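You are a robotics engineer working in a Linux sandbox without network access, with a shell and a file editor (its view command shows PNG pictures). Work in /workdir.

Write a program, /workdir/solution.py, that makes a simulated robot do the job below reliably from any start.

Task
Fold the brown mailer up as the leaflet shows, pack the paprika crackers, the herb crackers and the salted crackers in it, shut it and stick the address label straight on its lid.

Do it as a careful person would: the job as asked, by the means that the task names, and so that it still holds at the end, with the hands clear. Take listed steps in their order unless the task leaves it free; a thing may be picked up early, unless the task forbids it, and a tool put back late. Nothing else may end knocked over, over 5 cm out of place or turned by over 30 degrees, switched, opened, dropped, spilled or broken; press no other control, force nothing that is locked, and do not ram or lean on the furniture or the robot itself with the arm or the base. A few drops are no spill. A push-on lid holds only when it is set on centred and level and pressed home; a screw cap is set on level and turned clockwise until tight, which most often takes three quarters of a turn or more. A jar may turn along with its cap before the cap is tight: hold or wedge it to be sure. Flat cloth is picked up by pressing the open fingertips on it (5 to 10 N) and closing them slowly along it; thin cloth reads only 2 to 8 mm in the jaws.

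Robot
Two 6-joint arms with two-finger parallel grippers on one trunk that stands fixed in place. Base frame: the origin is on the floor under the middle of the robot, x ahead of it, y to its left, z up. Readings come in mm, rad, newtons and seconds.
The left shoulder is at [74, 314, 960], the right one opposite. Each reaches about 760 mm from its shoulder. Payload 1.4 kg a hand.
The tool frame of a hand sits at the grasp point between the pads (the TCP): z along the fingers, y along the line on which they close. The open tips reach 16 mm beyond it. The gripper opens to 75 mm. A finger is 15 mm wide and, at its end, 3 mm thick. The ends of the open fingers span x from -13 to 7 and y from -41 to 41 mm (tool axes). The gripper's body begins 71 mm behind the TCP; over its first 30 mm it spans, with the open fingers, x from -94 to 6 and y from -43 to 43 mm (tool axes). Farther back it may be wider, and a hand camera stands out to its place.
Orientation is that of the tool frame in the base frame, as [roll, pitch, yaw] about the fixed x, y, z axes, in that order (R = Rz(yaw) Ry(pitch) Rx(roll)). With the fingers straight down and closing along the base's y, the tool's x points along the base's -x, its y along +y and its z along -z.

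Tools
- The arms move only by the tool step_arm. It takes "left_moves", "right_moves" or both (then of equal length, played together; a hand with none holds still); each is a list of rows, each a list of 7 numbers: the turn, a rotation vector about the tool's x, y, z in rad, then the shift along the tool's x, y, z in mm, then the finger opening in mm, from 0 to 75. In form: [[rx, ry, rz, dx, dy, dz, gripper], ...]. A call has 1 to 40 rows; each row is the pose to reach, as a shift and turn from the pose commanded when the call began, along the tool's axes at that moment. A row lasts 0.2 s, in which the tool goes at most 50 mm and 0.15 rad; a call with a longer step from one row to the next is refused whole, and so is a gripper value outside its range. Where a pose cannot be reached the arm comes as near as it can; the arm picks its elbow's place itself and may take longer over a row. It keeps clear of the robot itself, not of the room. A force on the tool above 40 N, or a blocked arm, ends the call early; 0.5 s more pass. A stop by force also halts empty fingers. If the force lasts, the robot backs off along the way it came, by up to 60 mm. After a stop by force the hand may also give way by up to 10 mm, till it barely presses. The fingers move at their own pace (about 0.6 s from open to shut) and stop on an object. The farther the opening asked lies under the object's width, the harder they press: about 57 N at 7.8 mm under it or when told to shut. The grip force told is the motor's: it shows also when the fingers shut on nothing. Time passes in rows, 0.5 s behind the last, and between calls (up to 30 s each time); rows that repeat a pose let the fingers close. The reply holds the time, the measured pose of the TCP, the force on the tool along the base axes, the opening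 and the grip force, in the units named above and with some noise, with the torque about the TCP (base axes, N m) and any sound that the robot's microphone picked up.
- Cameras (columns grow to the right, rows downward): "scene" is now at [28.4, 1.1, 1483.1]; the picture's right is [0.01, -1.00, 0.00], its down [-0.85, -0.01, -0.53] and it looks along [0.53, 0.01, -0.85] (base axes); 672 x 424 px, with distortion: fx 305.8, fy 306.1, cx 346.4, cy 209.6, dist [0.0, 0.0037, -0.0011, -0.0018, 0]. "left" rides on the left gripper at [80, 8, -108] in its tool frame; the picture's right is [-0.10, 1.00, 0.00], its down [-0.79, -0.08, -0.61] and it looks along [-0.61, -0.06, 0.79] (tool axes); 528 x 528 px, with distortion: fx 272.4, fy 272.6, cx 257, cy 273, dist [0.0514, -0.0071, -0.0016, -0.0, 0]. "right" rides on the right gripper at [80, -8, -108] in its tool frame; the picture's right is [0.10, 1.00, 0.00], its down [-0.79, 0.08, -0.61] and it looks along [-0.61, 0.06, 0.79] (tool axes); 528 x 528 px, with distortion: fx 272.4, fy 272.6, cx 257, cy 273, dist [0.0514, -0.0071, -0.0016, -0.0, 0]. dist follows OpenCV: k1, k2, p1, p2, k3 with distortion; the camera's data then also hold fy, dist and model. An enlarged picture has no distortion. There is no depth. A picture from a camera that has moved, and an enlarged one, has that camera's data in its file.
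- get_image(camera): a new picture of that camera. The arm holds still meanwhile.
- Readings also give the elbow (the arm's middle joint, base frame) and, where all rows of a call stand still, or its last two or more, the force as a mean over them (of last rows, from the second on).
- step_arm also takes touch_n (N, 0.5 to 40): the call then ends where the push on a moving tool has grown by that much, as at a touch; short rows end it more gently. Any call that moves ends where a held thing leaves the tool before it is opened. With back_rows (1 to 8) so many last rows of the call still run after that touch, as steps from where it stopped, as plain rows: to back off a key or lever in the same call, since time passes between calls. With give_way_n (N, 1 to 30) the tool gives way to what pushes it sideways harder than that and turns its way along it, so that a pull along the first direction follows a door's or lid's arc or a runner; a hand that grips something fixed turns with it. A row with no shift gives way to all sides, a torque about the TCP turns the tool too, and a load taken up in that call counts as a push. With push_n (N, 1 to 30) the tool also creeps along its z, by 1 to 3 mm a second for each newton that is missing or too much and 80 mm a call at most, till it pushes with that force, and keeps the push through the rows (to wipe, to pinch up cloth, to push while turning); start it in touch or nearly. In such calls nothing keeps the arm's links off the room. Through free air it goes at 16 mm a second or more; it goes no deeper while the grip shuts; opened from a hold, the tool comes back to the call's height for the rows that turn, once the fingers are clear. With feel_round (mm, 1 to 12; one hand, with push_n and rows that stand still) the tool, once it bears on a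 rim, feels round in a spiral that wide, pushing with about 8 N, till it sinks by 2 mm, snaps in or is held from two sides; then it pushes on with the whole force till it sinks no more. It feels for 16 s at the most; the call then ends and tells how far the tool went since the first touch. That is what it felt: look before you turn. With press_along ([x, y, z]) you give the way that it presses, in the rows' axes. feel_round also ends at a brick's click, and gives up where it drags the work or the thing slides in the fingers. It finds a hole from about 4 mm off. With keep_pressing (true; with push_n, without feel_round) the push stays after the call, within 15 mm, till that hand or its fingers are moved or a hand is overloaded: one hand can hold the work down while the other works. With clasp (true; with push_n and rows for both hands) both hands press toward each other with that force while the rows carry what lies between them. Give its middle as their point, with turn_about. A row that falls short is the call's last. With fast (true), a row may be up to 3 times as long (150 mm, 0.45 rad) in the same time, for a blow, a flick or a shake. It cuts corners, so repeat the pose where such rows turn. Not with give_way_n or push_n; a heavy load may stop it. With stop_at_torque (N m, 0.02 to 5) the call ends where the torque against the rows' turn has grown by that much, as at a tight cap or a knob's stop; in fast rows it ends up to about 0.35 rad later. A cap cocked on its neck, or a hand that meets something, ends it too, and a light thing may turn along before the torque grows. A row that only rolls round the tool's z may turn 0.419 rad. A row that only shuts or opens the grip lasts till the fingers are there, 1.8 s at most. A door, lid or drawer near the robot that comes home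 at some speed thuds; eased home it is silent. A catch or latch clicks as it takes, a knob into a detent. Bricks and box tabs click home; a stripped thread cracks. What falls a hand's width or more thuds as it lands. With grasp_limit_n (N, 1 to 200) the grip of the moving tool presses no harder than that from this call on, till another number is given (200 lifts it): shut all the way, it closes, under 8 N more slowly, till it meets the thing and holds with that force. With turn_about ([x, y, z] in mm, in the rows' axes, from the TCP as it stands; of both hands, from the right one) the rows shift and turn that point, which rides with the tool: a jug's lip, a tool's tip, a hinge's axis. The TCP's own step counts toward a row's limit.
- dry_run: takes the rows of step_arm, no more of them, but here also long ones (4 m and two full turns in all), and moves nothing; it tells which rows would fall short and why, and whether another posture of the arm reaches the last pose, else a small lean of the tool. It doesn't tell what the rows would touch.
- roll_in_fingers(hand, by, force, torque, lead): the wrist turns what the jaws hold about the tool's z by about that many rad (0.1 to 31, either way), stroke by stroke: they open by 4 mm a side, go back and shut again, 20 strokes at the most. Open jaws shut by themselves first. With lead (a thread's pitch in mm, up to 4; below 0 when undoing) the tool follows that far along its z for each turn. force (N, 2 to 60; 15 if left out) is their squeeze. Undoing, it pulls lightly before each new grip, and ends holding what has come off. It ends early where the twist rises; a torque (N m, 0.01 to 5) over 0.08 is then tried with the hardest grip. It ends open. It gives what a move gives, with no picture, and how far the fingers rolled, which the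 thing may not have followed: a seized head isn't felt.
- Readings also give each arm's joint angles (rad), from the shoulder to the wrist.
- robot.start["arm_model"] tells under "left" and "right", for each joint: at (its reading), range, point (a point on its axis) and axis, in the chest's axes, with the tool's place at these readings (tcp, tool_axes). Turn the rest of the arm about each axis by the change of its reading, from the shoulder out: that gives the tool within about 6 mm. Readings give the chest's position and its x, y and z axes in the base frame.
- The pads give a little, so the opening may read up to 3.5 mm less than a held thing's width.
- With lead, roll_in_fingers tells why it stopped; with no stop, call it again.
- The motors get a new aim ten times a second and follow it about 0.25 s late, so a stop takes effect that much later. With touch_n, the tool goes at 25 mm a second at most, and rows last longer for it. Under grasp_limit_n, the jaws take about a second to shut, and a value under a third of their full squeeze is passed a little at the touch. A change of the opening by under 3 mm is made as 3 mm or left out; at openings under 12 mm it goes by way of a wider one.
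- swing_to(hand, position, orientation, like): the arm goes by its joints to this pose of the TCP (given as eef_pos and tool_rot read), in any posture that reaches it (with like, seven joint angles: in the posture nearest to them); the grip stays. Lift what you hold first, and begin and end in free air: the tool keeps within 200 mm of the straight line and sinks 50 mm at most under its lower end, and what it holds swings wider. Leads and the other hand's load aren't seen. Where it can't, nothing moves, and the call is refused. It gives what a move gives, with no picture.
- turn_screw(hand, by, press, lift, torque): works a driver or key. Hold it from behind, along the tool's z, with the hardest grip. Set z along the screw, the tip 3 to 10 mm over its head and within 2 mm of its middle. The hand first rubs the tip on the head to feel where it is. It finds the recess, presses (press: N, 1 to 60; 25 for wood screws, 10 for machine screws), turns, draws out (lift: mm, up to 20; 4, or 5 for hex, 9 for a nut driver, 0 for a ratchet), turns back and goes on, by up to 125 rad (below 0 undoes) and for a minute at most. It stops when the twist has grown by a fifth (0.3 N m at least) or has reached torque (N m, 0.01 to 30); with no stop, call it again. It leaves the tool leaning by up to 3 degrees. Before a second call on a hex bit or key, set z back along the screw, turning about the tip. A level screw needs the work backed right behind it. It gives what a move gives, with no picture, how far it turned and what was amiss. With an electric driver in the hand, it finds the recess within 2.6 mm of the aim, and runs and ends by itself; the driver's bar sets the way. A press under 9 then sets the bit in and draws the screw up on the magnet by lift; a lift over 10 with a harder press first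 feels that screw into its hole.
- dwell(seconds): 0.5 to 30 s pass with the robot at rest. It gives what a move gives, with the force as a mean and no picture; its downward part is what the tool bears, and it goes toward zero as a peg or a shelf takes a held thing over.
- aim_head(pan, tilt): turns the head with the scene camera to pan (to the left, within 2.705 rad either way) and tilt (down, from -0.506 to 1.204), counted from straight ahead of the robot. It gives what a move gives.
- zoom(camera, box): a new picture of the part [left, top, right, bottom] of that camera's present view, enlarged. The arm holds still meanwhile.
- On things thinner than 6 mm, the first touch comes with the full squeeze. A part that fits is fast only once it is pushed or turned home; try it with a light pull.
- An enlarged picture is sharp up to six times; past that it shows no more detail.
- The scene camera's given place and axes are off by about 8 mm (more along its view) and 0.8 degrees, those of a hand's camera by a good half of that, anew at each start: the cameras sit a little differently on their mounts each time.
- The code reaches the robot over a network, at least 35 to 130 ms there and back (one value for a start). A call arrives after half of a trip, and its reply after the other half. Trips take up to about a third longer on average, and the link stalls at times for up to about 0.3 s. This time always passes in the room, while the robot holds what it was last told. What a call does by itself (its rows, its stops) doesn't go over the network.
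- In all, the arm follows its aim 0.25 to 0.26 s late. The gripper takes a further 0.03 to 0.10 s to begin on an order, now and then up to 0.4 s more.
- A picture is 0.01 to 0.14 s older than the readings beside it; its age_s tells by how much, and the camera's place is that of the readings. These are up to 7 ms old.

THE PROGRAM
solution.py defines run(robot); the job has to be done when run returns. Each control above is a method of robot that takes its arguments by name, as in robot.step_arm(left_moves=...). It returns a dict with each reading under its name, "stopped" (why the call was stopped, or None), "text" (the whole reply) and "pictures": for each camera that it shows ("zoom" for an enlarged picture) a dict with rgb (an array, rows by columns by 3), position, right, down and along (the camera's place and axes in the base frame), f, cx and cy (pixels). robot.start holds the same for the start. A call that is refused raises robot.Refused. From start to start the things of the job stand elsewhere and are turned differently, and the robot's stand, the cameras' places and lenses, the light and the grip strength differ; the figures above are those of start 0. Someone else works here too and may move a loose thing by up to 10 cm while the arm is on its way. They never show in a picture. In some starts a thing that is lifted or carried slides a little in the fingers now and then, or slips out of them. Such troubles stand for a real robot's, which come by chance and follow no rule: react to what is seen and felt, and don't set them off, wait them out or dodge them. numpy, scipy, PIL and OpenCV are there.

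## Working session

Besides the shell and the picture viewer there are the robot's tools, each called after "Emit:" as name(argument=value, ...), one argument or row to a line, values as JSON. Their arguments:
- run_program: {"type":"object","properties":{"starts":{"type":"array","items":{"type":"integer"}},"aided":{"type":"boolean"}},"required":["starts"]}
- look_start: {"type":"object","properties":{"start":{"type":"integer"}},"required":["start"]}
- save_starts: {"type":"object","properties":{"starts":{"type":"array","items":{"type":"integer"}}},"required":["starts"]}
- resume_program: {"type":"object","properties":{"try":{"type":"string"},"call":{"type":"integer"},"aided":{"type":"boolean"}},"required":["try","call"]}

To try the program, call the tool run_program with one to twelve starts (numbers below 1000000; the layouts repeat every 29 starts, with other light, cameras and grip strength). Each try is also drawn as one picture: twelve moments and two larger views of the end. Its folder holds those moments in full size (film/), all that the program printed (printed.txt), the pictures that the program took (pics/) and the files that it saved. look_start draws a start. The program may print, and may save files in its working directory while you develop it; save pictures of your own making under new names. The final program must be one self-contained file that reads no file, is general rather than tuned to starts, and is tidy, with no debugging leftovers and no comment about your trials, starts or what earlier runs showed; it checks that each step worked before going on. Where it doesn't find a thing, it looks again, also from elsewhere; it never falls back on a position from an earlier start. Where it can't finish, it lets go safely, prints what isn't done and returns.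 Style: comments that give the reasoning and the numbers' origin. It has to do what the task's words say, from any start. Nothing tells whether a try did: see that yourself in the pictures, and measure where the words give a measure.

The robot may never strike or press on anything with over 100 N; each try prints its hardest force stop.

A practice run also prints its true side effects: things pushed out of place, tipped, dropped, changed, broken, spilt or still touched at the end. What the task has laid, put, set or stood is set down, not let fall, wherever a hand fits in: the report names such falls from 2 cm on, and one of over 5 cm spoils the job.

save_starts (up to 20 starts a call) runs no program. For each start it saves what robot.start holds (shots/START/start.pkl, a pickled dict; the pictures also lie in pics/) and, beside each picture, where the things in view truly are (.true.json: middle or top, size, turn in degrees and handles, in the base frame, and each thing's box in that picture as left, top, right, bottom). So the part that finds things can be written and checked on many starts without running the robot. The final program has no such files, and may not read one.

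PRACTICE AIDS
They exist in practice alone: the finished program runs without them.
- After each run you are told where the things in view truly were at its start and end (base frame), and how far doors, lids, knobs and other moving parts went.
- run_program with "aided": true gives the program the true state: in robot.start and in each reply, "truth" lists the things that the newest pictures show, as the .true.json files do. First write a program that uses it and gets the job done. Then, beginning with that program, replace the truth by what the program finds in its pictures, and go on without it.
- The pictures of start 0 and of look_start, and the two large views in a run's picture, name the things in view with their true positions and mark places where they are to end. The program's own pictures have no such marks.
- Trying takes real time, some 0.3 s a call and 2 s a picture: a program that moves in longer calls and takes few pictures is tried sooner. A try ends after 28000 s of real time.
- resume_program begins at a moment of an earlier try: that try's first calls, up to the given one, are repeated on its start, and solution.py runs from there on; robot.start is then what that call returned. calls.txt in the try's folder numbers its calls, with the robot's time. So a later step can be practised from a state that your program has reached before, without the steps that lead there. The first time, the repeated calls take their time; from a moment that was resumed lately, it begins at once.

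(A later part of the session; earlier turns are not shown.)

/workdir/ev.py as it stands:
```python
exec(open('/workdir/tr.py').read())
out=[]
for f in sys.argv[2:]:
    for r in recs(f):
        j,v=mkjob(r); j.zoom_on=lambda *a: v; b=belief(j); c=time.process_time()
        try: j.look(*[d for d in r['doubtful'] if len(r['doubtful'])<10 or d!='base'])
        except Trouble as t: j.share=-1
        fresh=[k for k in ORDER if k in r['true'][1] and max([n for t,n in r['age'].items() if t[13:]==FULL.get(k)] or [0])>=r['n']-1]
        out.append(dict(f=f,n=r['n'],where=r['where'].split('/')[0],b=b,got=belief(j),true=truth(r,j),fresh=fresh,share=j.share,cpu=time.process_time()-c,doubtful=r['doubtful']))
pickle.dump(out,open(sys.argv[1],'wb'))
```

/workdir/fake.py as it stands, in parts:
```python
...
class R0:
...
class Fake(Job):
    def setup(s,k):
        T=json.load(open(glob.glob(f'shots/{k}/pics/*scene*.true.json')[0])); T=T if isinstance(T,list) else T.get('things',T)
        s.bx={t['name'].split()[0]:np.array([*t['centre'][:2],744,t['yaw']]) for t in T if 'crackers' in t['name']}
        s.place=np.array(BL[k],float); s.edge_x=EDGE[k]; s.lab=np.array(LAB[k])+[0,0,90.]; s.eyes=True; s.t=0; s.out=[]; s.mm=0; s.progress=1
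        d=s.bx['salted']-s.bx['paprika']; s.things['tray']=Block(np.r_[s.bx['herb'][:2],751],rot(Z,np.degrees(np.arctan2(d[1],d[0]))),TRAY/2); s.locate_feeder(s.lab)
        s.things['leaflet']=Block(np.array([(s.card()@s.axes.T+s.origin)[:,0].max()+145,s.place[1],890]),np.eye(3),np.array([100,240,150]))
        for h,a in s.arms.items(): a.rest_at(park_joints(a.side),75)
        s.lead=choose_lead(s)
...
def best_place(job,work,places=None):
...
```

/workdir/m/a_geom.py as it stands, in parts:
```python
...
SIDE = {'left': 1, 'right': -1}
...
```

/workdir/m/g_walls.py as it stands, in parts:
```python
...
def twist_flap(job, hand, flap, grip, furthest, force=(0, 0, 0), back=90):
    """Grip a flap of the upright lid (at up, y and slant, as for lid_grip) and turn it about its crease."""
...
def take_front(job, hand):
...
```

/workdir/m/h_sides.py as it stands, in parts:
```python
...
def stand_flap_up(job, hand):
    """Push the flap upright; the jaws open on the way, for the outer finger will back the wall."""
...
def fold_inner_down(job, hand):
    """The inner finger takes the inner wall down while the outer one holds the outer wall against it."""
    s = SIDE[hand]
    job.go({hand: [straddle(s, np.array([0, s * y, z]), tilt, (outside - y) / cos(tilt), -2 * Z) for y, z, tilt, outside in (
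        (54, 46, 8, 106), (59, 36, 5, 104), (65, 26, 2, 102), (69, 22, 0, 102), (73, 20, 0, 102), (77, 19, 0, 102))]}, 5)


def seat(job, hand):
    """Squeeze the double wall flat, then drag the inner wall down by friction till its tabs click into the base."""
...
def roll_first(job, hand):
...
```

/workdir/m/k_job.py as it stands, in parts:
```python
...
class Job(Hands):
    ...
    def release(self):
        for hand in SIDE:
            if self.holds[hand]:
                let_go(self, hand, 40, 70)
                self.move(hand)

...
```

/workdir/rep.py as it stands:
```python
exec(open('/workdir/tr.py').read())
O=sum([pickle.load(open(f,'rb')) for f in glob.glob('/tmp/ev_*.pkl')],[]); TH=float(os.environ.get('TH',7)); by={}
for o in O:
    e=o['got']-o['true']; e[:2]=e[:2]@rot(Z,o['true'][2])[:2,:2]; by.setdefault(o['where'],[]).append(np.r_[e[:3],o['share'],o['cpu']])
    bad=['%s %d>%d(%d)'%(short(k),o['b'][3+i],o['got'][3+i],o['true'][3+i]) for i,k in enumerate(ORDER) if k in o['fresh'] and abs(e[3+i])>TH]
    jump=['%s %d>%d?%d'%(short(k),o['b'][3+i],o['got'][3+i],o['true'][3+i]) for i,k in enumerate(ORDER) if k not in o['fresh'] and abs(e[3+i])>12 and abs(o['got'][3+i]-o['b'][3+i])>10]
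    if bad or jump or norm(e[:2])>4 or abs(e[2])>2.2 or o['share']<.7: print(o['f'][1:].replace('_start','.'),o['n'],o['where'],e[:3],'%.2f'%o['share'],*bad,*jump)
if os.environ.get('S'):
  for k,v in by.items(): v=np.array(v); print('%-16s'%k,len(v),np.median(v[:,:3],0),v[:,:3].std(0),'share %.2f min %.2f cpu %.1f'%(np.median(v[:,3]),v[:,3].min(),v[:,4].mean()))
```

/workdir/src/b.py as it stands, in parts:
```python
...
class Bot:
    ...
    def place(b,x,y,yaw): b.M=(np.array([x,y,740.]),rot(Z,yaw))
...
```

```bash
cd /workdir; cat m/x_dev.py; cat ed.py ld.py; cat f1.txt | grep -E "==|total|\[|Trouble|Error" | head -70
```

```text
import pickle, sys, time, traceback, os
LOG=open('log.txt','w')
np.set_printoptions(precision=1,suppress=True,linewidth=200)
def log(*a): print(*a,file=LOG,flush=True)
NAMES={'front wall':'front','back wall':'back','lid':'lid','tuck flap':'tuck'}
for _h in SIDE: NAMES.update({f'{_h} {a}':f'{_h} {b}' for a,b in (('outer wall','outer'),('wall top','top'),('inner wall','inner'),('front ear','front ear'),('back ear','back ear'),('lid wing','wing'))})
def short(k): return ''.join(w[0] for w in k.split()) if ' ' in k else k[0].upper()
class Spy:
    def __init__(s,r): s.r=r; s.start=r.start; s.Refused=r.Refused; s.n=0; s.T={}; s.fresh={}; s.age={}; s.note(r.start)
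    def note(s,rep):
        s.fresh={t['name']:t for t in rep.get('truth',[])}; s.T.update(s.fresh); s.age.update(dict.fromkeys(s.fresh,s.n))
    def __getattr__(s,name):
        f=getattr(s.r,name)
        def call(**k):
            s.n+=1; rep=f(**k); s.note(rep); return rep
        return call
def where():
    f=[x.name for x in traceback.extract_stack() if x.name not in('bring_and','<lambda>','work','go','play','send','run','work_through','look','dev_work','<module>','call','where','main','look_afresh')]
    return '/'.join(f[-2:])
class DevJob(Job):
    gauge=None; shown=None; looks=0
    def true_state(s,T=None):
        T=s.robot.T if T is None else T; m=T.get('brown mailer'); pl=None
        if m and s.gauge is not None:
            t0,c0=s.gauge; p=np.array([*m['centre'][:2],m['yaw']+90.]); pl=np.r_[c0[:2]+rot(Z,c0[2]-t0[2])[:2,:2]@(p-t0)[:2],(p[2]+c0[2]-t0[2]+90)%180-90]
        return pl,{'base':float(m['tilt']) if m and m['tilt']>12 else 0.}|{NAMES[k[13:]]:float(t['now']) for k,t in T.items() if k[13:] in NAMES and 'now' in t}
    def changes(s):
        if s.gauge is None: return ''
        pl,a=s.true_state(); o=[]; s.shown=s.shown or {}
        for k,v in a.items():
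            if abs(v-s.shown.get(k,0))>2.5: s.shown[k]=v; o.append('%s=%d'%(short(k),v))
        d=np.r_[((pl-s.place)[:2])@s.axes[:2,:2],pl[2]-s.place[2],s.robot.T['brown mailer']['tilt']]
        if np.abs(d-s.shown.get('d',0)).max()>1.9: s.shown['d']=d; o.append('off(%d,%d,%d) tilt %d'%tuple(np.round(d)))
        for k,t in s.robot.T.items():
            if 'mailer' not in k and 'centre' in t:
                v=np.r_[t['centre'],t.get('yaw',0),t.get('tilt',0)]
                if k in s.shown and np.abs(v-s.shown[k]).max()>2.5:
                    m=s.robot.T['brown mailer']; l=rot(Z,m['yaw']+90).T@(v[:3]-[*m['centre'][:2],740]); o.append('%s(%d,%d,%d|%d,%d)'%(k.split()[0][:5],*l,(v[3]-m['yaw']+180)%180-90,v[4])); s.shown[k]=v
                s.shown.setdefault(k,v)
        return ' '.join(o)
    def send(s,rows,options):
        hs=list(rows); n=len(rows[hs[0]]); h0=len(s.heard)
        try: return super().send(rows,options)
        finally:
            o=[]
            for h in hs:
                w=s.waypoint(h,s.true_joints(h),0); a=s.aim(h); F=s.axes.T@s.reply[h+'_ft_force']
                o.append('%s(%d,%d,%d) e(%d,%d,%d) F(%d,%d,%d) w%.1f'%(h[0].upper(),*np.round(a.P),*np.round(w.P-a.P),*np.round(F),s.width(h)))
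            if s.gauge is not None: log('%d %.0fs %s x%d'%(s.robot.n,s.reply['time'],where(),n),*o,s.changes(),s.heard[h0:],'STOP '+s.reply['stopped'][:90] if s.reply['stopped'] else '',*[k for k in s.reply if 'out of reach' in k])
    def carry(s,hand,place,way=None): log('carry',hand,s.place,'->',np.array(place)); super().carry(hand,place,way)
    def survey(s):
        key='/workdir/cache/%d_%d_%d.pkl'%tuple(np.round(s.robot.start['left_eef_pos'])+np.round(s.robot.start['right_eef_pos']))
        key=key.replace('.pkl','_%d.pkl'%int(s.robot.start['pictures']['scene']['f']*10))
        if CFG.get('cache') and os.path.exists(key):
            for hand in sorted(SIDE, key=lambda hand: -SIDE[hand] * s.reply[hand + '_eef_pos'][1]): s.swing(hand,park_joints(SIDE[hand]))
            s.robot.aim_head(pan=0,tilt=HEAD_TILT); rows={h:a.row for h,a in s.arms.items()}; rep=s.reply
            s.restore(pickle.load(open(key,'rb'))); s.reply=rep; s.overview()
            for h,a in s.arms.items(): a.rest_at(rows[h].command,75)
            s.lead=choose_lead(s)
        else:
            super().survey(); pickle.dump(s.state(),open('survey.pkl','wb')); open('key.txt','w').write(key)
        m=s.robot.T.get('brown mailer')
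        if m: s.gauge=np.array([*m['centre'][:2],m['yaw']+90.]),s.place.copy(); log('gauge',*s.gauge,'table',s.table_z,s.edge_x,{k:b.centre for k,b in s.things.items()})
    def state(s):
        d={k:v for k,v in s.__dict__.items() if k not in('robot','arms','reply','things','scene')}
        d['arms']={h:{k:(tuple(v) if k=='row' else v) for k,v in a.__dict__.items()} for h,a in s.arms.items()}
        d['things']={k:tuple(b) for k,b in s.things.items()}; d['reply']={k:v for k,v in s.reply.items() if k not in('pictures','truth')}
        d['scene']=dict(s.scene.__dict__,rgb=None) if s.scene else None
        return pickle.loads(pickle.dumps(d))
    def restore(s,d):
        d=pickle.loads(pickle.dumps(d))
        for h,a in d.pop('arms').items(): s.arms[h].__dict__.update(a,row=Row(*a['row']))
        s.things={k:Block(*b) for k,b in d.pop('things').items()}; sc=d.pop('scene'); s.scene=View.__new__(View); s.scene.__dict__.update(sc); s.__dict__.update(d); s.angles={'base':0,**s.angles}
    def zoom_on(s,*a,**k):
        v=super().zoom_on(*a,**k); s.zooms=None; DevJob.last=v; return v
    def record(s,kind,before,view,**more):
        with open('data.pkl','ab') as f: pickle.dump(dict(kind=kind,n=s.robot.n,where=where(),state=before,view=dict(view.__dict__),true=s.true_state(),fresh=s.true_state(s.robot.fresh),T=dict(s.robot.T),age=dict(s.robot.age),**more),f)
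    def hand_view(s,hand):
        v=super().hand_view(hand); s.record('hand',s.state(),v,hand=hand); return v
    def look(s,*doubtful):
        before=s.state()
        if CFG.get('truth'):
            s.zoom_on(s.card()@s.axes.T+s.origin,35); pl,a=s.true_state()[0],s.true_state({k:t for k,t in s.robot.T.items() if s.robot.age.get(k,0)>=s.robot.n-(2 if NAMES.get(k[13:]) in doubtful else 0)})[1]; s.record('look',before,DevJob.last,doubtful=doubtful)
            log(s.robot.n,'LOOK',where(),'place err',pl-s.place,' '.join('%s %d>%d'%(short(k),s.angles[k],v) for k,v in a.items() if abs(v-s.angles[k])>5),'unseen',*[short(k) for k in s.angles if k not in a])
            s.place=pl; s.angles.update(a)
        else:
            c=time.process_time()
            try: super().look(*doubtful)
            finally:
                s.record('look',before,DevJob.last,doubtful=doubtful,got=(s.place.copy(),dict(s.angles))); pl,a=s.true_state()
                if pl is not None: log(s.robot.n,'LOOK',where(),'%.1fs'%(time.process_time()-c),'moved',s.place-before['place'],'err',s.place-pl,' '.join('%s %d>%d(%d)'%(short(k),before['angles'][k],s.angles[k],v) for k,v in a.items() if abs(v-s.angles[k])>4 or k in doubtful))
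                else: log(s.robot.n,'LOOK',where(),'moved',s.place-before['place'],' '.join('%s %d>%d'%(short(k),before['angles'][k],v) for k,v in s.angles.items() if abs(v-before['angles'][k])>5 or k in doubtful))
    def steps(s):
        out=super().steps()
        def wrap(name,work,done):
            def dev_work(job):
                log('=====',name,'call',job.robot.n,'t %.0f'%job.reply['time'],'wall %.0f'%(time.time()-T0),job.place)
                with open('check.pkl','ab') as f: pickle.dump((job.robot.n,name,job.state(),dict(job.robot.T)),f)
                if name==CFG.get('until') or time.time()-T0>CFG.get('wall',1e9): raise Quit(name)
                try: work(job)
                except Trouble as t:
                    log('TROUBLE',name,t); job.troubles=getattr(job,'troubles',0)+1
                    if job.eyes: job.record('trouble',job.state(),job.zoom_on(job.card()@job.axes.T+job.origin,90))
                    if job.troubles>CFG.get('troubles',99): raise Quit(f'{name}: {t}')
                    raise
            return name,dev_work,done
        return [wrap(*x) for x in out]
class Quit(Exception): pass
def loads(path):
    with open(path,'rb') as f:
        while True:
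            try: yield pickle.load(f)
            except EOFError: return
def run(robot):
    global T0,JOB; T0=time.time(); spy=Spy(robot); JOB=job=DevJob(spy)
    for folder,call in CFG.get('resume',()):
        for n,name,d,T in loads(f'/workdir/runs/{folder}/check.pkl'):
            if n==call and abs(d['reply']['time']-robot.start.get('time',d['reply']['time']))<CFG.get('dt',3) and job.eyes is None: job.restore(d); spy.n=n; spy.T=dict(T,**spy.T); log('resumed',folder,n,name,robot.start.get('time'),d['reply']['time'])
    try: work_through(job,CFG.get('tries',4)); print('left:',[x[0] for x in job.steps()[job.progress:]][:1],'t %.0f wall %.0f'%(job.reply['time'],time.time()-T0))
    except Quit as q: print('quit at',q,'t %.0f wall %.0f'%(job.reply['time'],time.time()-T0))
    except Exception: log(traceback.format_exc()); print(traceback.format_exc()[-400:])

_best=best_place
def best_place(job,work,places=None):
    c=time.process_time(); x=_best(job,work,places)
    if x[1]>60: log('  cost %.0f'%x[1],x[0],'%.1fs'%(time.process_time()-c))
    return x
def sub(f,a,b):
    s=open(f).read(); assert s.count(a)==1,(f,a,s.count(a)); open(f,'w').write(s.replace(a,b))
def between(f,a,b,new):
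    s=open(f).read(); i=s.index(a); j=s.index(b,i) if b else len(s); open(f,'w').write(s[:i]+new+s[j:])
A,B,C,V,E,F,G,H,I,J,K,D=['m/'+n+'.py' for n in 'a_geom b_mailer c_motion d_vision e_calib f_plan g_walls h_sides i_pack j_track k_job x_dev'.split()]
import pickle,glob,time,sys,os
for f in sorted(glob.glob('/workdir/m/[a-w]_*.py')): exec(compile(open(f).read(),f,'exec'))
np.set_printoptions(precision=1,suppress=True,linewidth=190)
STARTS=[0,1,2,3,4,5,6,7,8,10,13,14]
def cal(s): return pickle.load(open(f'/workdir/runs/079_start{s}/cal.pkl','rb'))
def pic(o): return list(o['reply']['pictures'].values())[0]
def mont(ims,cols,name='a'):
    h=max(i.shape[0] for i in ims); w=max(i.shape[1] for i in ims); ims=[np.pad(i if i.ndim==3 else np.dstack([i]*3),((0,h-i.shape[0]),(0,w-i.shape[1]),(0,0))) for i in ims]
    ims+=[0*ims[0]]*(-len(ims)%cols); cv2.imwrite(f'/workdir/pics/{name}.png',np.vstack([np.hstack(ims[i:i+cols]) for i in range(0,len(ims),cols)])[...,::-1].astype(np.uint8))
def loads(path):
    with open(path,'rb') as f:
        while True:
            try: yield pickle.load(f)
            except EOFError: return
== layout 0 (451, -2, 13) edge 335 label (492, -350, -90)
  roll side wall 1  50s+ 6 [1262 r:j3=-0.21@17/51 r:feeder=3@22] ->(450,-76,-20)
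  total 562 s + cpu 43
== layout 1 (408, -48, -3) edge 285 label (424, -404, -94)
  roll side wall 1  52s+ 7 [480 l:j5=-0.06@30/51] ->(420,-8,15)
  total 561 s + cpu 53
== layout 2 (477, 116, 8) edge 335 label (420, -218, -96)
  raise side wall   19s+ 3 [316 l:j5=0.18@4/22 r:feeder=0@7] ->(440,86,20)
  roll side wall 1  51s+ 5 [2519 l:j3=-0.13@4/51 r:jE=-0.24@17/51 r:feeder=-11@21] ->(420,126,-10)
  fold lid's flaps  94s+ 6 [222 l:j5=0.09@66/82 r:j3=0.19@67/82 r:feeder=12@0] ->(420,56,5)
  total 566 s + cpu 47
== layout 3 (434, -57, 4) edge 285 label (426, -414, -91)
  roll side wall 1  51s+ 8 [481 l:j3=-0.06@17/51] ->(390,-17,15)
  total 563 s + cpu 57
== layout 4 (426, 41, -11) edge 285 label (426, -313, -87)
  roll side wall 1  51s+ 4 [560 r:j5=-0.07@30/51 r:feeder=11@21] ->(430,91,-10)
  total 549 s + cpu 33
== layout 5 (450, -120, 0) edge 285 label (442, -450, -90)
  raise back wall  60s+ 1 [210 r:j3=0.05@27/28] ->(440,-124,30)
  raise front wall  36s+ 1 [217 r:j5=0.05@3/10] ->(420,-134,10) ->(420,-134,-40)
  fold right ears   40s+ 3 [132 r:feeder=7@1] ->(360,-134,0) feeder@push_ear=-1
  roll side wall 1  52s+ 4 [855 l:j5=-0.12@30/51 l:tray=6@22 r:j3=0.17@4/51] [195 r:feeder=2@14] [195 r:feeder=2@12] ->(390,-94,15) feeder@stand_flap_up=-3
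  total 563 s + cpu 31
== layout 6 (477, 101, 15) edge 335 label (455, -264, -96)
  roll side wall 1  52s+ 3 [1435 l:j3=0.01@4/51 r:j3=-0.15@17/51 r:feeder=-4@21] ->(430,101,-10)
  fold lid's flaps  94s+ 3 [72 r:feeder=11@0] ->(420,1,0)
  total 565 s + cpu 32
== layout 7 (409, -101, 22) edge 285 label (401, -464, -95)
  roll side wall 1  50s+ 4 [314 l:j5=0.00@17/51] ->(390,-41,10)
  total 578 s + cpu 40
== layout 8 (393, -52, 4) edge 235 label (392, -450, -90)
  roll side wall 1  51s+ 4 [357 l:j5=0.01@30/51] ->(390,-52,10)
  total 559 s + cpu 41
== layout 9 (451, 20, -8) edge 335 label (443, -384, -73)
  roll side wall 1  52s+ 4 [1141 l:j3=0.19@4/51 r:j3=-0.20@17/51 r:feeder=8@22] ->(430,20,-10)
  total 551 s + cpu 34
== layout 10 (350, -6, 4) edge 235 label (378, -371, -82)
  raise side wall   31s+ 6 [290 r:j2=0.14@5/22 r:feeder=1@6 r:trunk=5@5] ->(410,-56,-10)
  roll side wall 1  64s+ 7 [350 l:j3=-0.02@17/51] ->(420,64,20)
  total 582 s + cpu 49
== layout 11 (387, -7, 13) edge 285 label (411, -412, -89)
  roll side wall 1  49s+ 5 [303 l:j5=0.01@30/51]
  total 565 s + cpu 45
== layout 12 (426, 37, 7) edge 285 label (386, -326, -77)
  roll side wall 1  51s+ 4 [509 r:j3=-0.06@17/51] ->(400,116,-10)
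  total 575 s + cpu 36
== layout 13 (455, -81, -6) edge 335 label (481, -458, -88)
  raise back wall  59s+ 1 [61 r:feeder=11@17] ->(430,-71,25)
  roll side wall 1  52s+ 3 [1190 l:j3=-0.15@17/51 r:j3=-0.02@4/51] ->(430,-61,10)
  total 573 s + cpu 31
== layout 14 (468, 118, 5) edge 335 label (422, -237, -91)
  raise side wall   19s+ 2 [176 r:feeder=3@6] ->(490,68,35)
  roll side wall 1  52s+ 3 [1806 l:j3=-0.05@4/51 r:j3=-0.15@17/51 r:feeder=-11@22] ->(420,148,-10)
  fold lid's flaps  94s+ 4 [248 l:j5=0.06@66/82 r:j3=0.19@67/82 r:feeder=13@51] ->(420,58,5)
  total 585 s + cpu 38
```

```bash
cd /workdir; ls -la f1.txt f2.txt /tmp/ev_*.pkl; cat ev.sh; cat fake.py; grep -E "==|roll side wall 1" f2.txt | head -40
```

```text
-rw-r--r-- 1 agent agent 110921 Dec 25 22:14 /tmp/ev_b.pkl
-rw-r--r-- 1 agent agent   9395 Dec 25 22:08 f1.txt
-rw-r--r-- 1 agent agent    402 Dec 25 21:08 f2.txt
export OMP_NUM_THREADS=1; rm -f /tmp/ev_*.pkl
python3 ev.py /tmp/ev_a.pkl ${A:-084_start0 084_start5} & python3 ev.py /tmp/ev_b.pkl ${B:-084_start4 084_start13}; wait; python3 rep.py
exec(open('ld.py').read())
import json,traceback
EDGE=dict(zip(range(15),[335,285,335,285,285,285,335,285,235,335,235,285,285,335,335]))
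LAB=[(492,-350,-90),(424,-404,-94),(420,-218,-96),(426,-414,-91),(426,-313,-87),(442,-450,-90),(455,-264,-96),(401,-464,-95),(392,-450,-90),(443,-384,-73),(378,-371,-82),(411,-412,-89),(386,-326,-77),(481,-458,-88),(422,-237,-91)]
BL=[(451,-2,13),(408,-48,-3),(477,116,8),(434,-57,4),(426,41,-11),(450,-120,0),(477,101,15),(409,-101,22),(393,-52,4),(451,20,-8),(350,-6,4),(387,-7,13),(426,37,7),(455,-81,-6),(468,118,5)]
class R0:
    Refused=KeyError
    def __init__(s,k): s.start=pickle.load(open(f'shots/{k}/start.pkl','rb'))
_cheap=cheapest
class Fake(Job):
    def setup(s,k):
        T=json.load(open(glob.glob(f'shots/{k}/pics/*scene*.true.json')[0])); T=T if isinstance(T,list) else T.get('things',T)
        s.bx={t['name'].split()[0]:np.array([*t['centre'][:2],744,t['yaw']]) for t in T if 'crackers' in t['name']}
        s.place=np.array(BL[k],float); s.edge_x=EDGE[k]; s.lab=np.array(LAB[k])+[0,0,90.]; s.eyes=True; s.t=0; s.out=[]; s.mm=0; s.progress=1
        d=s.bx['salted']-s.bx['paprika']; s.things['tray']=Block(np.r_[s.bx['herb'][:2],751],rot(Z,np.degrees(np.arctan2(d[1],d[0]))),TRAY/2); s.locate_feeder(s.lab)
        s.things['leaflet']=Block(np.array([(s.card()@s.axes.T+s.origin)[:,0].max()+145,s.place[1],890]),np.eye(3),np.array([100,240,150]))
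        for h,a in s.arms.items(): a.rest_at(park_joints(a.side),75)
        s.lead=choose_lead(s)
    def look(s,*d): s.t+=.7
    def expect_grip(s,*a): s.heard+='click'
    def expect_at(s,*a): pass
    def find_box(s,n): return s.bx[n]
    def find_box_below(s,n,b): return b
    def find_label(s): return s.lab
    def carry(s,*a): super().carry(*a); s.out.append('->(%d,%d,%d)'%tuple(s.place))
    def joints_for(s,h,w):
        try: q=super().joints_for(h,w)
        except Trouble: s.note('REACH',0); return s.arms[h].row.q
        e=np.degrees(norm(log_rot(s.arms[h].pose(q)[1]@(s.axes@w.R).T)))
        if e>3: s.note('limit',-e)
        return q
    def note(s,what,v):
        f=[x.name for x in traceback.extract_stack() if x.filename[-10:] in('g_walls.py','h_sides.py','/i_pack.py') and x.name not in('take','let_go','bring','bring_and','<lambda>','bear','work')]
        k=what+'@'+(f[-1] if f else '?'); s.worst[k]=min(s.worst.get(k,99),v)
    def send(s,rows,opt):
        s.heard+='click'; n=len(next(iter(rows.values()))); s.t+=.2*n+.6; B={}
        for h,a in s.arms.items():
            r=rows.get(h,[a.row]*n); B[h]=a.balls(np.array([x.q for x in r]),[x.opening for x in r]); a.row=r[-1]
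            if h in rows:
                for k,bl in dict(s.things,trunk=TRUNK).items():
                    g=(block_gap(B[h],bl)-RADII).min()
                    if g<(15 if k=='trunk' else 4) and not (k=='tray' and len(s.rolled)==2) : s.note(k,g)
                g=(np.where(NEAR_TIP,99,block_gap(B[h],Block(np.array([s.edge_x+400,0,700]),np.eye(3),np.array([400,900,40]))))-RADII).min()
                if g<3: s.note('table',g)
        g=arms_gap(B['left'],B['right']).min()
        if g<3: s.note('arms',g)
_pull=pull_closer
def pull_closer(job,box): _pull(job,box); box[0]-=np.clip(box[0]-535,40,130)-14; job.out.append('PULL')
def cheapest(job,r,p):
    x=_cheap(job,r,p); job.cost=x[1]; return x
_bp=best_place
def best_place(job,work,places=None):
    x=_bp(job,work,places)
    if x[1]>60 or os.environ.get("ALL"):
        r=Rehearsal(job); work(r); pl=x[0]; A=rot(Z,pl[2]); O=np.r_[pl[:2],740]; o=[]; BB={}
        for h in SIDE:
            idx=[i for i,m in enumerate(r.moments) if h in m]; W=[r.moments[i][h] for i in idx]
            if not W: continue
            q,room=job.arms[h].solve(O+np.array([w.P for w in W])@A.T,A@np.array([w.R for w in W])); i=room.argmin(); m=np.minimum(q[i]-LOWEST,HIGHEST-q[i])
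            if room[i]<.2: o.append('%s:j%s=%.2f@%d/%d'%(h[0],m.argmin() if m.min()<=room[i]+1e-6 else 'E',room[i],idx[i],len(r.moments)))
            B=job.arms[h].balls(q,[w.opening for w in W]); BB[h]=dict(zip(idx,B))
            for k,bl in dict(job.things,trunk=TRUNK).items():
                g=(block_gap(B,bl)-RADII).min(1)
                if g.min()<14: o.append('%s:%s=%d@%d'%(h[0],k,g.min(),idx[g.argmin()]))
        if len(BB)==2:
            g={i:arms_gap(BB['left'][i],BB['right'][i]) for i in BB['left'] if i in BB['right']}
            if g and min(g.values())<5: o.append('arms=%d@%d'%(min(g.values()),min(g,key=g.get)))
        for ang in (job.angles,r.angles):
          for k,bl in job.things.items():
            g=block_gap(card_points(ang)@A.T+O,bl).min()
            if g<10: o.append('card:%s=%d'%(k,g))
        job.out.append('[%d %s]'%(x[1],' '.join(dict.fromkeys(o))))
    return x
for k in (range(15) if len(sys.argv)<2 else map(int,sys.argv[1:])):
    j=Fake(R0(k)); j.setup(k); print('== layout',k,BL[k],'edge',EDGE[k],'label',LAB[k]); c0=time.process_time()
    for it in range(int(os.environ.get("N",22))):
        if j.progress>=len(j.steps()): break
        name,work,_=j.steps()[j.progress]; j.worst={}; j.out=[]; t=j.t; c=time.process_time(); work(j); j.progress+=bool(j.steps()[j.progress][2])
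        if j.out or j.worst: print('  %-12s %3ds+%2d'%(' '.join(w[:5] for w in name.split() if w!='the')[:16],j.t-t,time.process_time()-c),*j.out,*['%s=%d'%x for x in j.worst.items()])
    print('  total %d s + cpu %d'%(j.t,time.process_time()-c0))
== layout 2 (477, 116, 8) edge 335 label (420, -218, -96)
```

```bash
cd /workdir; cat tr.py ev.py rep.py vw.py
```

```text
exec(open('/workdir/ld.py').read())
class R0: Refused=KeyError
def mkjob(r):
    j=Job.__new__(Job); d=pickle.loads(pickle.dumps(r['state'])); j.arms={h:Arm(s) for h,s in SIDE.items()}
    for h,a in d.pop('arms').items(): j.arms[h].__dict__.update(a,row=Row(*a['row']))
    j.things={k:Block(*b) for k,b in d.pop('things').items()}; d.pop('scene'); j.__dict__.update(d); j.angles={'base':0,**j.angles}
    v=View.__new__(View); v.__dict__.update(r['view']); return j,v
def truth(r,j):
    a={**j.angles,**r['true'][1]}; return np.r_[r['true'][0],[a[k] for k in ORDER]]
def belief(j): return np.r_[j.place,[j.angles[k] for k in ORDER]]
def draw(s,st,txt=''):
    im=s.view.rgb.copy(); im[np.isnan(s.card)]//=2; im=cv2.resize(im,None,fx=1,fy=1)
    p,out,th,ln,b=(v[0] for v in s.edges(st[None],slice(None)))
    for q,k,c in zip(p+out*(th*(b==0))[:,None],b,ON_CREASE):
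        if k<2: cv2.circle(im,tuple(np.round(q*4).astype(int).tolist()),5,(255,0,0) if k==0 else (0,255,255) if c else (0,255,0),-1,cv2.LINE_AA,2)
    cv2.putText(im,txt,(5,15),0,0.5,(0,0,255),2); return im
def short(k): return ''.join(w[0] for w in k.split()) if ' ' in k else k[0].upper() if k!='base' else 'P'
def recs(f): return [r for r in loads(f'/workdir/runs/{f}/data.pkl') if r['kind']=='look' and r['true'][0] is not None]
FULL={'front':'front wall','back':'back wall','lid':'lid','tuck':'tuck flap'}
for _h in SIDE: FULL.update({f'{_h} {b}':f'{_h} {a}' for a,b in (('outer wall','outer'),('wall top','top'),('inner wall','inner'),('front ear','front ear'),('back ear','back ear'),('lid wing','wing'))})
exec(open('/workdir/tr.py').read())
out=[]
for f in sys.argv[2:]:
    for r in recs(f):
        j,v=mkjob(r); j.zoom_on=lambda *a: v; b=belief(j); c=time.process_time()
        try: j.look(*[d for d in r['doubtful'] if len(r['doubtful'])<10 or d!='base'])
        except Trouble as t: j.share=-1
        fresh=[k for k in ORDER if k in r['true'][1] and max([n for t,n in r['age'].items() if t[13:]==FULL.get(k)] or [0])>=r['n']-1]
        out.append(dict(f=f,n=r['n'],where=r['where'].split('/')[0],b=b,got=belief(j),true=truth(r,j),fresh=fresh,share=j.share,cpu=time.process_time()-c,doubtful=r['doubtful']))
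pickle.dump(out,open(sys.argv[1],'wb'))
exec(open('/workdir/tr.py').read())
O=sum([pickle.load(open(f,'rb')) for f in glob.glob('/tmp/ev_*.pkl')],[]); TH=float(os.environ.get('TH',7)); by={}
for o in O:
    e=o['got']-o['true']; e[:2]=e[:2]@rot(Z,o['true'][2])[:2,:2]; by.setdefault(o['where'],[]).append(np.r_[e[:3],o['share'],o['cpu']])
    bad=['%s %d>%d(%d)'%(short(k),o['b'][3+i],o['got'][3+i],o['true'][3+i]) for i,k in enumerate(ORDER) if k in o['fresh'] and abs(e[3+i])>TH]
    jump=['%s %d>%d?%d'%(short(k),o['b'][3+i],o['got'][3+i],o['true'][3+i]) for i,k in enumerate(ORDER) if k not in o['fresh'] and abs(e[3+i])>12 and abs(o['got'][3+i]-o['b'][3+i])>10]
    if bad or jump or norm(e[:2])>4 or abs(e[2])>2.2 or o['share']<.7: print(o['f'][1:].replace('_start','.'),o['n'],o['where'],e[:3],'%.2f'%o['share'],*bad,*jump)
if os.environ.get('S'):
  for k,v in by.items(): v=np.array(v); print('%-16s'%k,len(v),np.median(v[:,:3],0),v[:,:3].std(0),'share %.2f min %.2f cpu %.1f'%(np.median(v[:,3]),v[:,3].min(),v[:,4].mean()))
exec(open('/workdir/tr.py').read())
ims=[]; O=sum([pickle.load(open(f,'rb')) for f in glob.glob('/tmp/ev_*.pkl')],[])
for a in sys.argv[1:]:
    run,s,n=a.split('.'); f=f'0{run}_start{s}'; r=[r for r in recs(f) if r['n']==int(n)][0]; j,v=mkjob(r); S=Sight(v,j); o=[o for o in O if o['f']==f and o['n']==int(n)][0]
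    sc=S.scores(np.array([o['got'],o['true'],np.r_[o['got'][:3],o['true'][3:]],S.refine(o['true'],np.r_[8,8,4,[2]*17],(6,4,3))])); print(a,sc)
    ims+=[draw(S,o['got'],a+' got')]+([draw(S,o['true'],'true')] if os.environ.get('T') else [])
mont(ims,int(os.environ.get('C',3)))
```

```bash
cd /workdir; kill 14763 14761; sleep 1; python3 rep.py | head -70
```

```text
84.3 124 take_front [1.  1.2 0.2] 0.92 rt 90>54(28) ri 90>89(112)
84.3 136 recover [1.2 0.4 0.4] 0.96 rt 28>20(27)
84.3 153 take_front [1.6 0.5 0. ] 0.94 rfe 90>90(147) rbe 90>90(150) rt 90>15(-2) ri 90>90(107)
84.3 171 recover [-0.3 -0.3 -0.9] 0.78 lw 10>29(10) rt -2>-3(15) ri 107>83(68) B 84>47?62 L 0>17?0 rfe 147>59?89 rbe 150>48?80
84.3 177 roll_first [ 1.6  1.1 -0. ] 0.94 rfe 147>147(89) rbe 150>150(90) ro 93>93(53)
84.3 188 take_front [ 3.  -1.1 -0.4] 0.94 rfe 90>90(81) rt 90>15(29) ri 90>90(80)
84.10 143 recover [ 0.3 -0.4  0. ] 0.91 T 0>-7(0) li 63>16(1) B 89>60?77 lt 38>-3?11
84.10 144 take_front [ 1.3 -0.4 -0.2] 0.91 B 77>62?77
84.10 150 roll_first [ 1.3  1.  -0.2] 0.87 lt 38>38(9)
84.10 171 recover [ 0.4 -0.  -0.1] 0.95 li 63>23(1) lt 38>-5?11
84.10 172 take_front [ 1.  -0.1 -0.3] 0.97 li 1>-6(1)
84.10 178 roll_first [0.4 0.4 0.1] 0.95 lt 38>38(9)
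83.2 169 recover [ 0.2  0.6 -0. ] 0.96 B 89>61?74
83.2 196 recover [0.5 0.2 0.1] 0.96 lt 38>22(14) li 63>59(66) B 89>62?74
83.3 205 recover [ 2.2  0.6 -0.2] 0.96 rt 38>40(32) ri 63>64(72) B 89>63?79 lt 1>20?1
83.3 206 take_front [2.1 0.3 0.1] 0.97 B 79>65?79
83.3 225 recover [1.9 0.3 0.3] 0.96 rt 38>34(18) ri 63>58(72)
83.3 247 recover [ 388.1 -112.4   93. ] -1.00 B 89>89(57)
83.5 37 raise_back [ 1.3 -0.6 -0.3] 0.89 lw 8>8(34) B 61>22?34
83.5 57 flatten_front [ 5.2 -0.7 -0.3] 0.79 F 122>126(115) B 24>19(29)
83.5 78 recover [45.2  1.2  0.3] 0.60 F 140>131(82) B 26>0(31) rbe 0>57(1) rw 0>103(1) L 0>-13?0 T 0>-13?1 lbe 0>83?0 lw 34>-12?35
83.5 79 take_front [0. 0. 0.] -1.00
83.5 85 fold_ears [ 4.4 -0.3  0. ] 0.85 B 31>17(27)
83.5 89 fold_ears [ 5.2 -0.3 -0.1] 0.85
83.5 94 fold_ears [ 4.6 -1.8  1.4] 0.92
83.10 153 raise_flap [ 1.1  1.1 -1.2] 0.84 ro 42>13(5)
83.10 166 recover [ 1.1  1.3 -0.4] 0.86 rt 0>11(22)
```

```bash
cd /workdir; cat seg.sh; for s in 0 4 5 13 10; do echo "== $s"; grep -E "=====|lw=|rw=" runs/084_start$s/log.txt | awk '/=====/{if($0~/pack/)exit; if($0~/roll/)print substr($0,1,30); next}{o=""; for(i=1;i<=NF;i++) if($i~/^(lw|rw|B|L|lo|ro)=/) o=o" "$i; print $1,$3,o}' | tr '\n' ';' ; echo; done
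```

```text
# seg.sh folder from-pattern [lines]
awk -v p="$2" -v n=${3:-30} 'index($0,p)&&!f{f=1} f&&c++<n' runs/$1/log.txt | cut -c1-230
== 0
20 raise_back/grip_blank  rw=27;22 _run_code/raise_back  lo=3 rw=17;24 raise_back/crease_back  L=3 rw=21;27 raise_back/crease_back  B=22 L=9 rw=29;29 raise_back/crease_back  B=27 rw=26;30 raise_back/crease_back  B=49 L=2 rw=14;36 raise_back/overfold_back  L=1 rw=10;37 raise_back/overfold_back  lw=-6;40 raise_front/take  rw=19;42 raise_front/lift_front  rw=27;45 lift_front/let_go  rw=13;===== roll side wall 1 over ca;121 roll_first/pull_lid_upright  rw=2;===== roll side wall 2 over ca;141 roll_side/let_go  B=87 rw=7;
== 4
20 raise_back/grip_blank  rw=28;21 raise_back/grip_blank  rw=23;22 _run_code/raise_back  lo=2 rw=17;24 raise_back/crease_back  L=3 rw=21;27 raise_back/crease_back  B=25 L=6 rw=29;29 raise_back/crease_back  B=28 rw=23;30 raise_back/crease_back  B=47 L=2 rw=15;35 raise_back/overfold_back  lo=-1 L=6 rw=12;36 raise_back/overfold_back  L=1 rw=9;37 raise_back/overfold_back  lw=-7;40 raise_front/take  B=60 rw=19;42 raise_front/lift_front  B=55 rw=27;45 lift_front/let_go  rw=12;===== roll side wall 1 over ca;113 roll_first/pull_lid_upright  B=75 rw=4;===== roll side wall 2 over ca;133 roll_side/let_go  rw=9;
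== 5
20 raise_back/grip_blank  lw=27;22 _run_code/raise_back  ro=3 lw=17;24 raise_back/crease_back  B=2 lw=22 L=3;27 raise_back/crease_back  B=20 lw=29 L=10;30 raise_back/crease_back  B=47 lw=16 L=2;36 raise_back/overfold_back  lw=10 L=1;37 raise_back/overfold_back  rw=-5;40 raise_front/take  lw=20;42 raise_front/lift_front  B=48 lw=27;46 recover/let_go  lw=12;52 raise_front/take  B=47 lw=20;54 raise_front/lift_front  lw=28;57 lift_front/let_go  lw=13;===== roll side wall 1 over ca;126 roll_first/pull_lid_upright  B=75 lw=5;===== roll side wall 2 over ca;146 roll_side/let_go  lw=10;153 roll_over/stand_flap_up  lo=66 lw=13;158 roll_over/seat  lw=10;
== 13
20 raise_back/grip_blank  lw=28;22 _run_code/raise_back  ro=3 lw=17;24 raise_back/crease_back  lw=21 L=3;27 raise_back/crease_back  B=24 lw=29 L=6;30 raise_back/crease_back  B=49 lw=16 L=2;36 raise_back/overfold_back  rw=-8 lw=11 L=1;40 raise_front/take  lw=20;41 carry/carry  B=60 lw=15;42 raise_front/lift_front  lw=27;45 lift_front/let_go  lw=14;===== roll side wall 1 over ca;113 roll_first/pull_lid_upright  B=75 lw=3;===== roll side wall 2 over ca;133 roll_side/let_go  B=87 lw=8;
== 10
20 raise_back/grip_blank  lw=28;21 raise_back/grip_blank  lw=23;22 _run_code/raise_back  lw=17;24 raise_back/crease_back  lw=21 L=3;27 raise_back/crease_back  B=27 lw=29;29 raise_back/crease_back  lw=24 L=7;30 raise_back/crease_back  B=47 lw=14 L=2;36 raise_back/overfold_back  B=62 lw=9 L=1;37 raise_back/overfold_back  rw=-7;40 raise_front/take  lw=20;41 carry/carry  lw=15;42 raise_front/lift_front  B=55 lw=27;45 lift_front/let_go  lw=13;===== roll side wall 1 over ca;118 roll_first/pull_lid_upright  B=75 rw=0;124 roll_over/fold_top_and_front  lo=62 lw=19 L=7;125 roll_over/fold_top_and_front  lo=91 lw=12 L=5;134 roll_over/seat  rw=2;140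 recover/let_go  lo=73 L=2 rw=-2;===== roll side wall 1 over ca;158 roll_over/fold_top_and_front  lo=61 lw=17 L=5;159 roll_over/fold_top_and_front  lo=93 lw=12 L=8 rw=1;166 recover/let_go  lo=77 L=1 rw=-2;===== roll side wall 1 over ca;186 roll_over/fold_top_and_front  lo=61 lw=16 L=6;187 roll_over/fold_top_and_front  lw=20 L=11 rw=0;188 roll_over/fold_top_and_front  lo=98 lw=11;191 roll_over/seat  lo=93 rw=-2;
```

```bash
cd /workdir; for s in 0 4 5 13 10; do echo "== $s"; grep -E "stand_flap_up|pull_lid" runs/084_start$s/log.txt | grep -v "/move" | cut -c1-190 | head -7; done
```

```text
== 0
121 262s roll_first/pull_lid_upright x13 R(81,-72,119) e(3,-4,0) F(1,-1,2) w2.2 rw=2  
122 264s roll_first/pull_lid_upright x7 R(50,-72,121) e(11,-5,-1) F(2,-3,9) w2.2 lo=26 L=4 rbe=77  
125 272s roll_over/stand_flap_up x4 L(-5,196,30) e(-1,-1,-1) F(0,1,0) w0.0   
126 275s roll_over/stand_flap_up x9 L(-5,121,87) e(0,2,-2) F(2,2,0) w56.1 lfe=89 lo=88 lt=4 lbe=89  
146 323s roll_over/stand_flap_up x4 R(-5,-196,30) e(-4,-1,-3) F(0,-2,0) w0.0 ro=24  
147 325s roll_over/stand_flap_up x9 R(-5,-121,87) e(-1,-4,-4) F(0,-2,1) w55.9 rfe=89 ro=88  
== 4
113 251s roll_first/pull_lid_upright x12 R(81,-72,119) e(0,-2,-3) F(2,0,-1) w2.2 B=75 rw=4  
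114 253s roll_first/pull_lid_upright x7 R(50,-72,121) e(8,-4,-6) F(3,0,8) w2.2 B=86 rbe=75  
117 261s roll_over/stand_flap_up x4 L(-5,196,30) e(-2,-1,-2) F(1,2,-1) w0.0   
118 264s roll_over/stand_flap_up x9 L(-5,121,87) e(1,3,0) F(1,1,-1) w55.6 lfe=89 lt=4 lo=88 lbe=89  
138 312s roll_over/stand_flap_up x4 R(-5,-196,30) e(1,-2,-2) F(-1,0,0) w0.0 ro=22  
139 314s roll_over/stand_flap_up x9 R(-5,-121,87) e(0,-4,-3) F(-1,-1,1) w56.2 ro=88 rfe=89  
== 5
126 281s roll_first/pull_lid_upright x13 L(81,72,119) e(2,1,-1) F(1,0,0) w2.3 B=75 lw=5  
127 283s roll_first/pull_lid_upright x7 L(50,72,121) e(9,3,-4) F(4,-1,7) w2.3 rfe=73 ro=28  
130 291s roll_over/stand_flap_up x4 R(-5,-196,30) e(1,-1,1) F(1,0,0) w0.0   
131 294s roll_over/stand_flap_up x9 R(-5,-121,87) e(0,-3,1) F(1,-2,0) w56.4 rfe=88 ro=88 rbe=89  
152 344s roll_over/stand_flap_up x4 L(-5,196,30) e(-1,1,-1) F(-1,2,0) w0.0 lo=25  
153 347s roll_over/stand_flap_up x9 L(-5,121,87) e(5,24,-13) F(-1,7,3) w55.9 lfe=86 lo=66 lt=5 li=5 lw=13 off(2,-15,-2) tilt 0  
== 13
113 256s roll_first/pull_lid_upright x13 L(81,72,119) e(4,4,0) F(3,2,1) w2.3 B=75 lw=3 off(1,0,0) tilt 0  
114 258s roll_first/pull_lid_upright x7 L(50,72,121) e(11,5,-3) F(2,2,8) w2.3 L=3  
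117 267s roll_over/stand_flap_up x4 R(-5,-196,30) e(-1,0,2) F(0,-1,0) w0.0   
118 269s roll_over/stand_flap_up x9 R(-5,-121,87) e(0,-3,1) F(2,-1,0) w55.8 rfe=89 ro=89 rt=4 rbe=89  
138 317s roll_over/stand_flap_up x4 L(-5,196,30) e(1,2,-1) F(-1,1,1) w0.0 lo=23  
139 319s roll_over/stand_flap_up x9 L(-5,121,87) e(0,2,-3) F(-1,2,1) w56.4 lfe=89 lo=89  
== 10
118 275s roll_first/pull_lid_upright x12 R(81,-72,119) e(2,-3,-2) F(1,-1,2) w2.2 B=75 rw=0  
119 277s roll_first/pull_lid_upright x7 R(50,-72,121) e(9,-5,-4) F(2,-2,7) w2.2   
122 285s roll_over/stand_flap_up x4 L(-5,196,30) e(-2,-2,-3) F(2,2,-1) w0.0   
123 287s roll_over/stand_flap_up x9 L(-5,121,87) e(0,37,-5) F(-1,10,1) w55.9 lfe=79 lo=67 lbe=85  
152 356s roll_first/pull_lid_upright x12 R(81,-72,119) e(0,-1,-2) F(2,1,0) w2.2   
153 358s roll_first/pull_lid_upright x7 R(50,-72,121) e(7,-3,-4) F(4,0,8) w2.2 lbe=83  
156 366s roll_over/stand_flap_up x4 L(-5,196,30) e(-2,0,-5) F(1,1,-1) w0.0   
```

```bash
cd /workdir; cat > q1.py <<'EOF'
src=open('fake.py').read(); exec(src[:src.index('for k in (range(15)')])
def variant(grip,far):
    def roll_over(job, hand):
        if hand == job.lead and grip: twist_flap(job, hand, hand + ' wing', grip, far, back=job.angles['back'])
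        stand_flap_up(job, hand); (fold_top if job.rolled else fold_top_and_front)(job, hand); fold_inner_down(job, hand); seat(job, hand)
    return roll_over
for k in map(int,sys.argv[1:]):
    j=Fake(R0(k)); j.setup(k); j.angles.update(front=85,back=61); j.place[0]=430; j.place[2]=0
    for h in SIDE: j.angles.update({h+' front ear':76,h+' back ear':76,h+' outer':28})
    j.angles[j.lead+' wing']=12
    for grip,far in ((None,0),((62,112,50),-24),((62,114,25),-20)):
        roll_over=variant(grip,far); o=[]
        for side in SIDE:
            def reh(job): job.release(); take_front(job,side); roll_first(job,side)
            j.out=[]; x=best_place(j,reh); o.append('%s %d %s %s'%(side,x[1],x[0],''.join(j.out)))
        print(k,j.lead,grip,far,' | '.join(o),flush=True)
EOF
(timeout 500 python3 -u q1.py 0 2 > /tmp/qa.txt &  timeout 500 python3 -u q1.py 5 1 > /tmp/qb.txt; wait); cat /tmp/qa.txt /tmp/qb.txt
```

```text
0 right None 0 left 3 [430.  -2. -15.]  | right 6 [430.  48.  20.] 
0 right (62, 112, 50) -24 left 3 [430.  -2. -15.]  | right 919 [400. -22.   0.] [919 l:jE=-0.08@4/51 r:j5=-0.00@30/51 r:feeder=8@22]
0 right (62, 114, 25) -20 left 3 [430.  -2. -15.]  | right 284 [400. -52.   5.] [284 r:j3=0.15@19/51 r:feeder=1@22]
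2 right None 0 left 2 [430. 116. -10.]  | right 103 [480.  76.  20.] [103 r:feeder=9@15]
2 right (62, 112, 50) -24 left 2 [430. 116. -10.]  | right 1988 [400.  66.   5.] [1988 l:j3=-0.04@4/51 r:j3=-0.16@17/51 r:feeder=-15@21]
2 right (62, 114, 25) -20 left 2 [430. 116. -10.]  | right 1753 [400.  66.   5.] [1753 l:j3=-0.04@4/51 r:j5=-0.10@30/51 r:feeder=-15@21]
5 left None 0 left 6 [ 410. -110.  -25.]  | right 30 [450. -60.  15.] 
5 left (62, 112, 50) -24 left 650 [360. -70. -10.] [650 l:j5=-0.07@30/51 l:tray=4@22] | right 30 [450. -60.  15.] 
5 left (62, 114, 25) -20 left 472 [390. -60. -10.] [472 l:j5=0.02@30/51 l:tray=4@22] | right 30 [450. -60.  15.] 
1 left None 0 left 4 [430. -48. -20.]  | right 5 [430.  -8.  15.] 
1 left (62, 112, 50) -24 left 394 [370.  22.  -5.] [394 l:j3=-0.03@17/51] | right 5 [430.  -8.  15.] 
1 left (62, 114, 25) -20 left 46 [360.  22. -10.]  | right 5 [430.  -8.  15.] 
```

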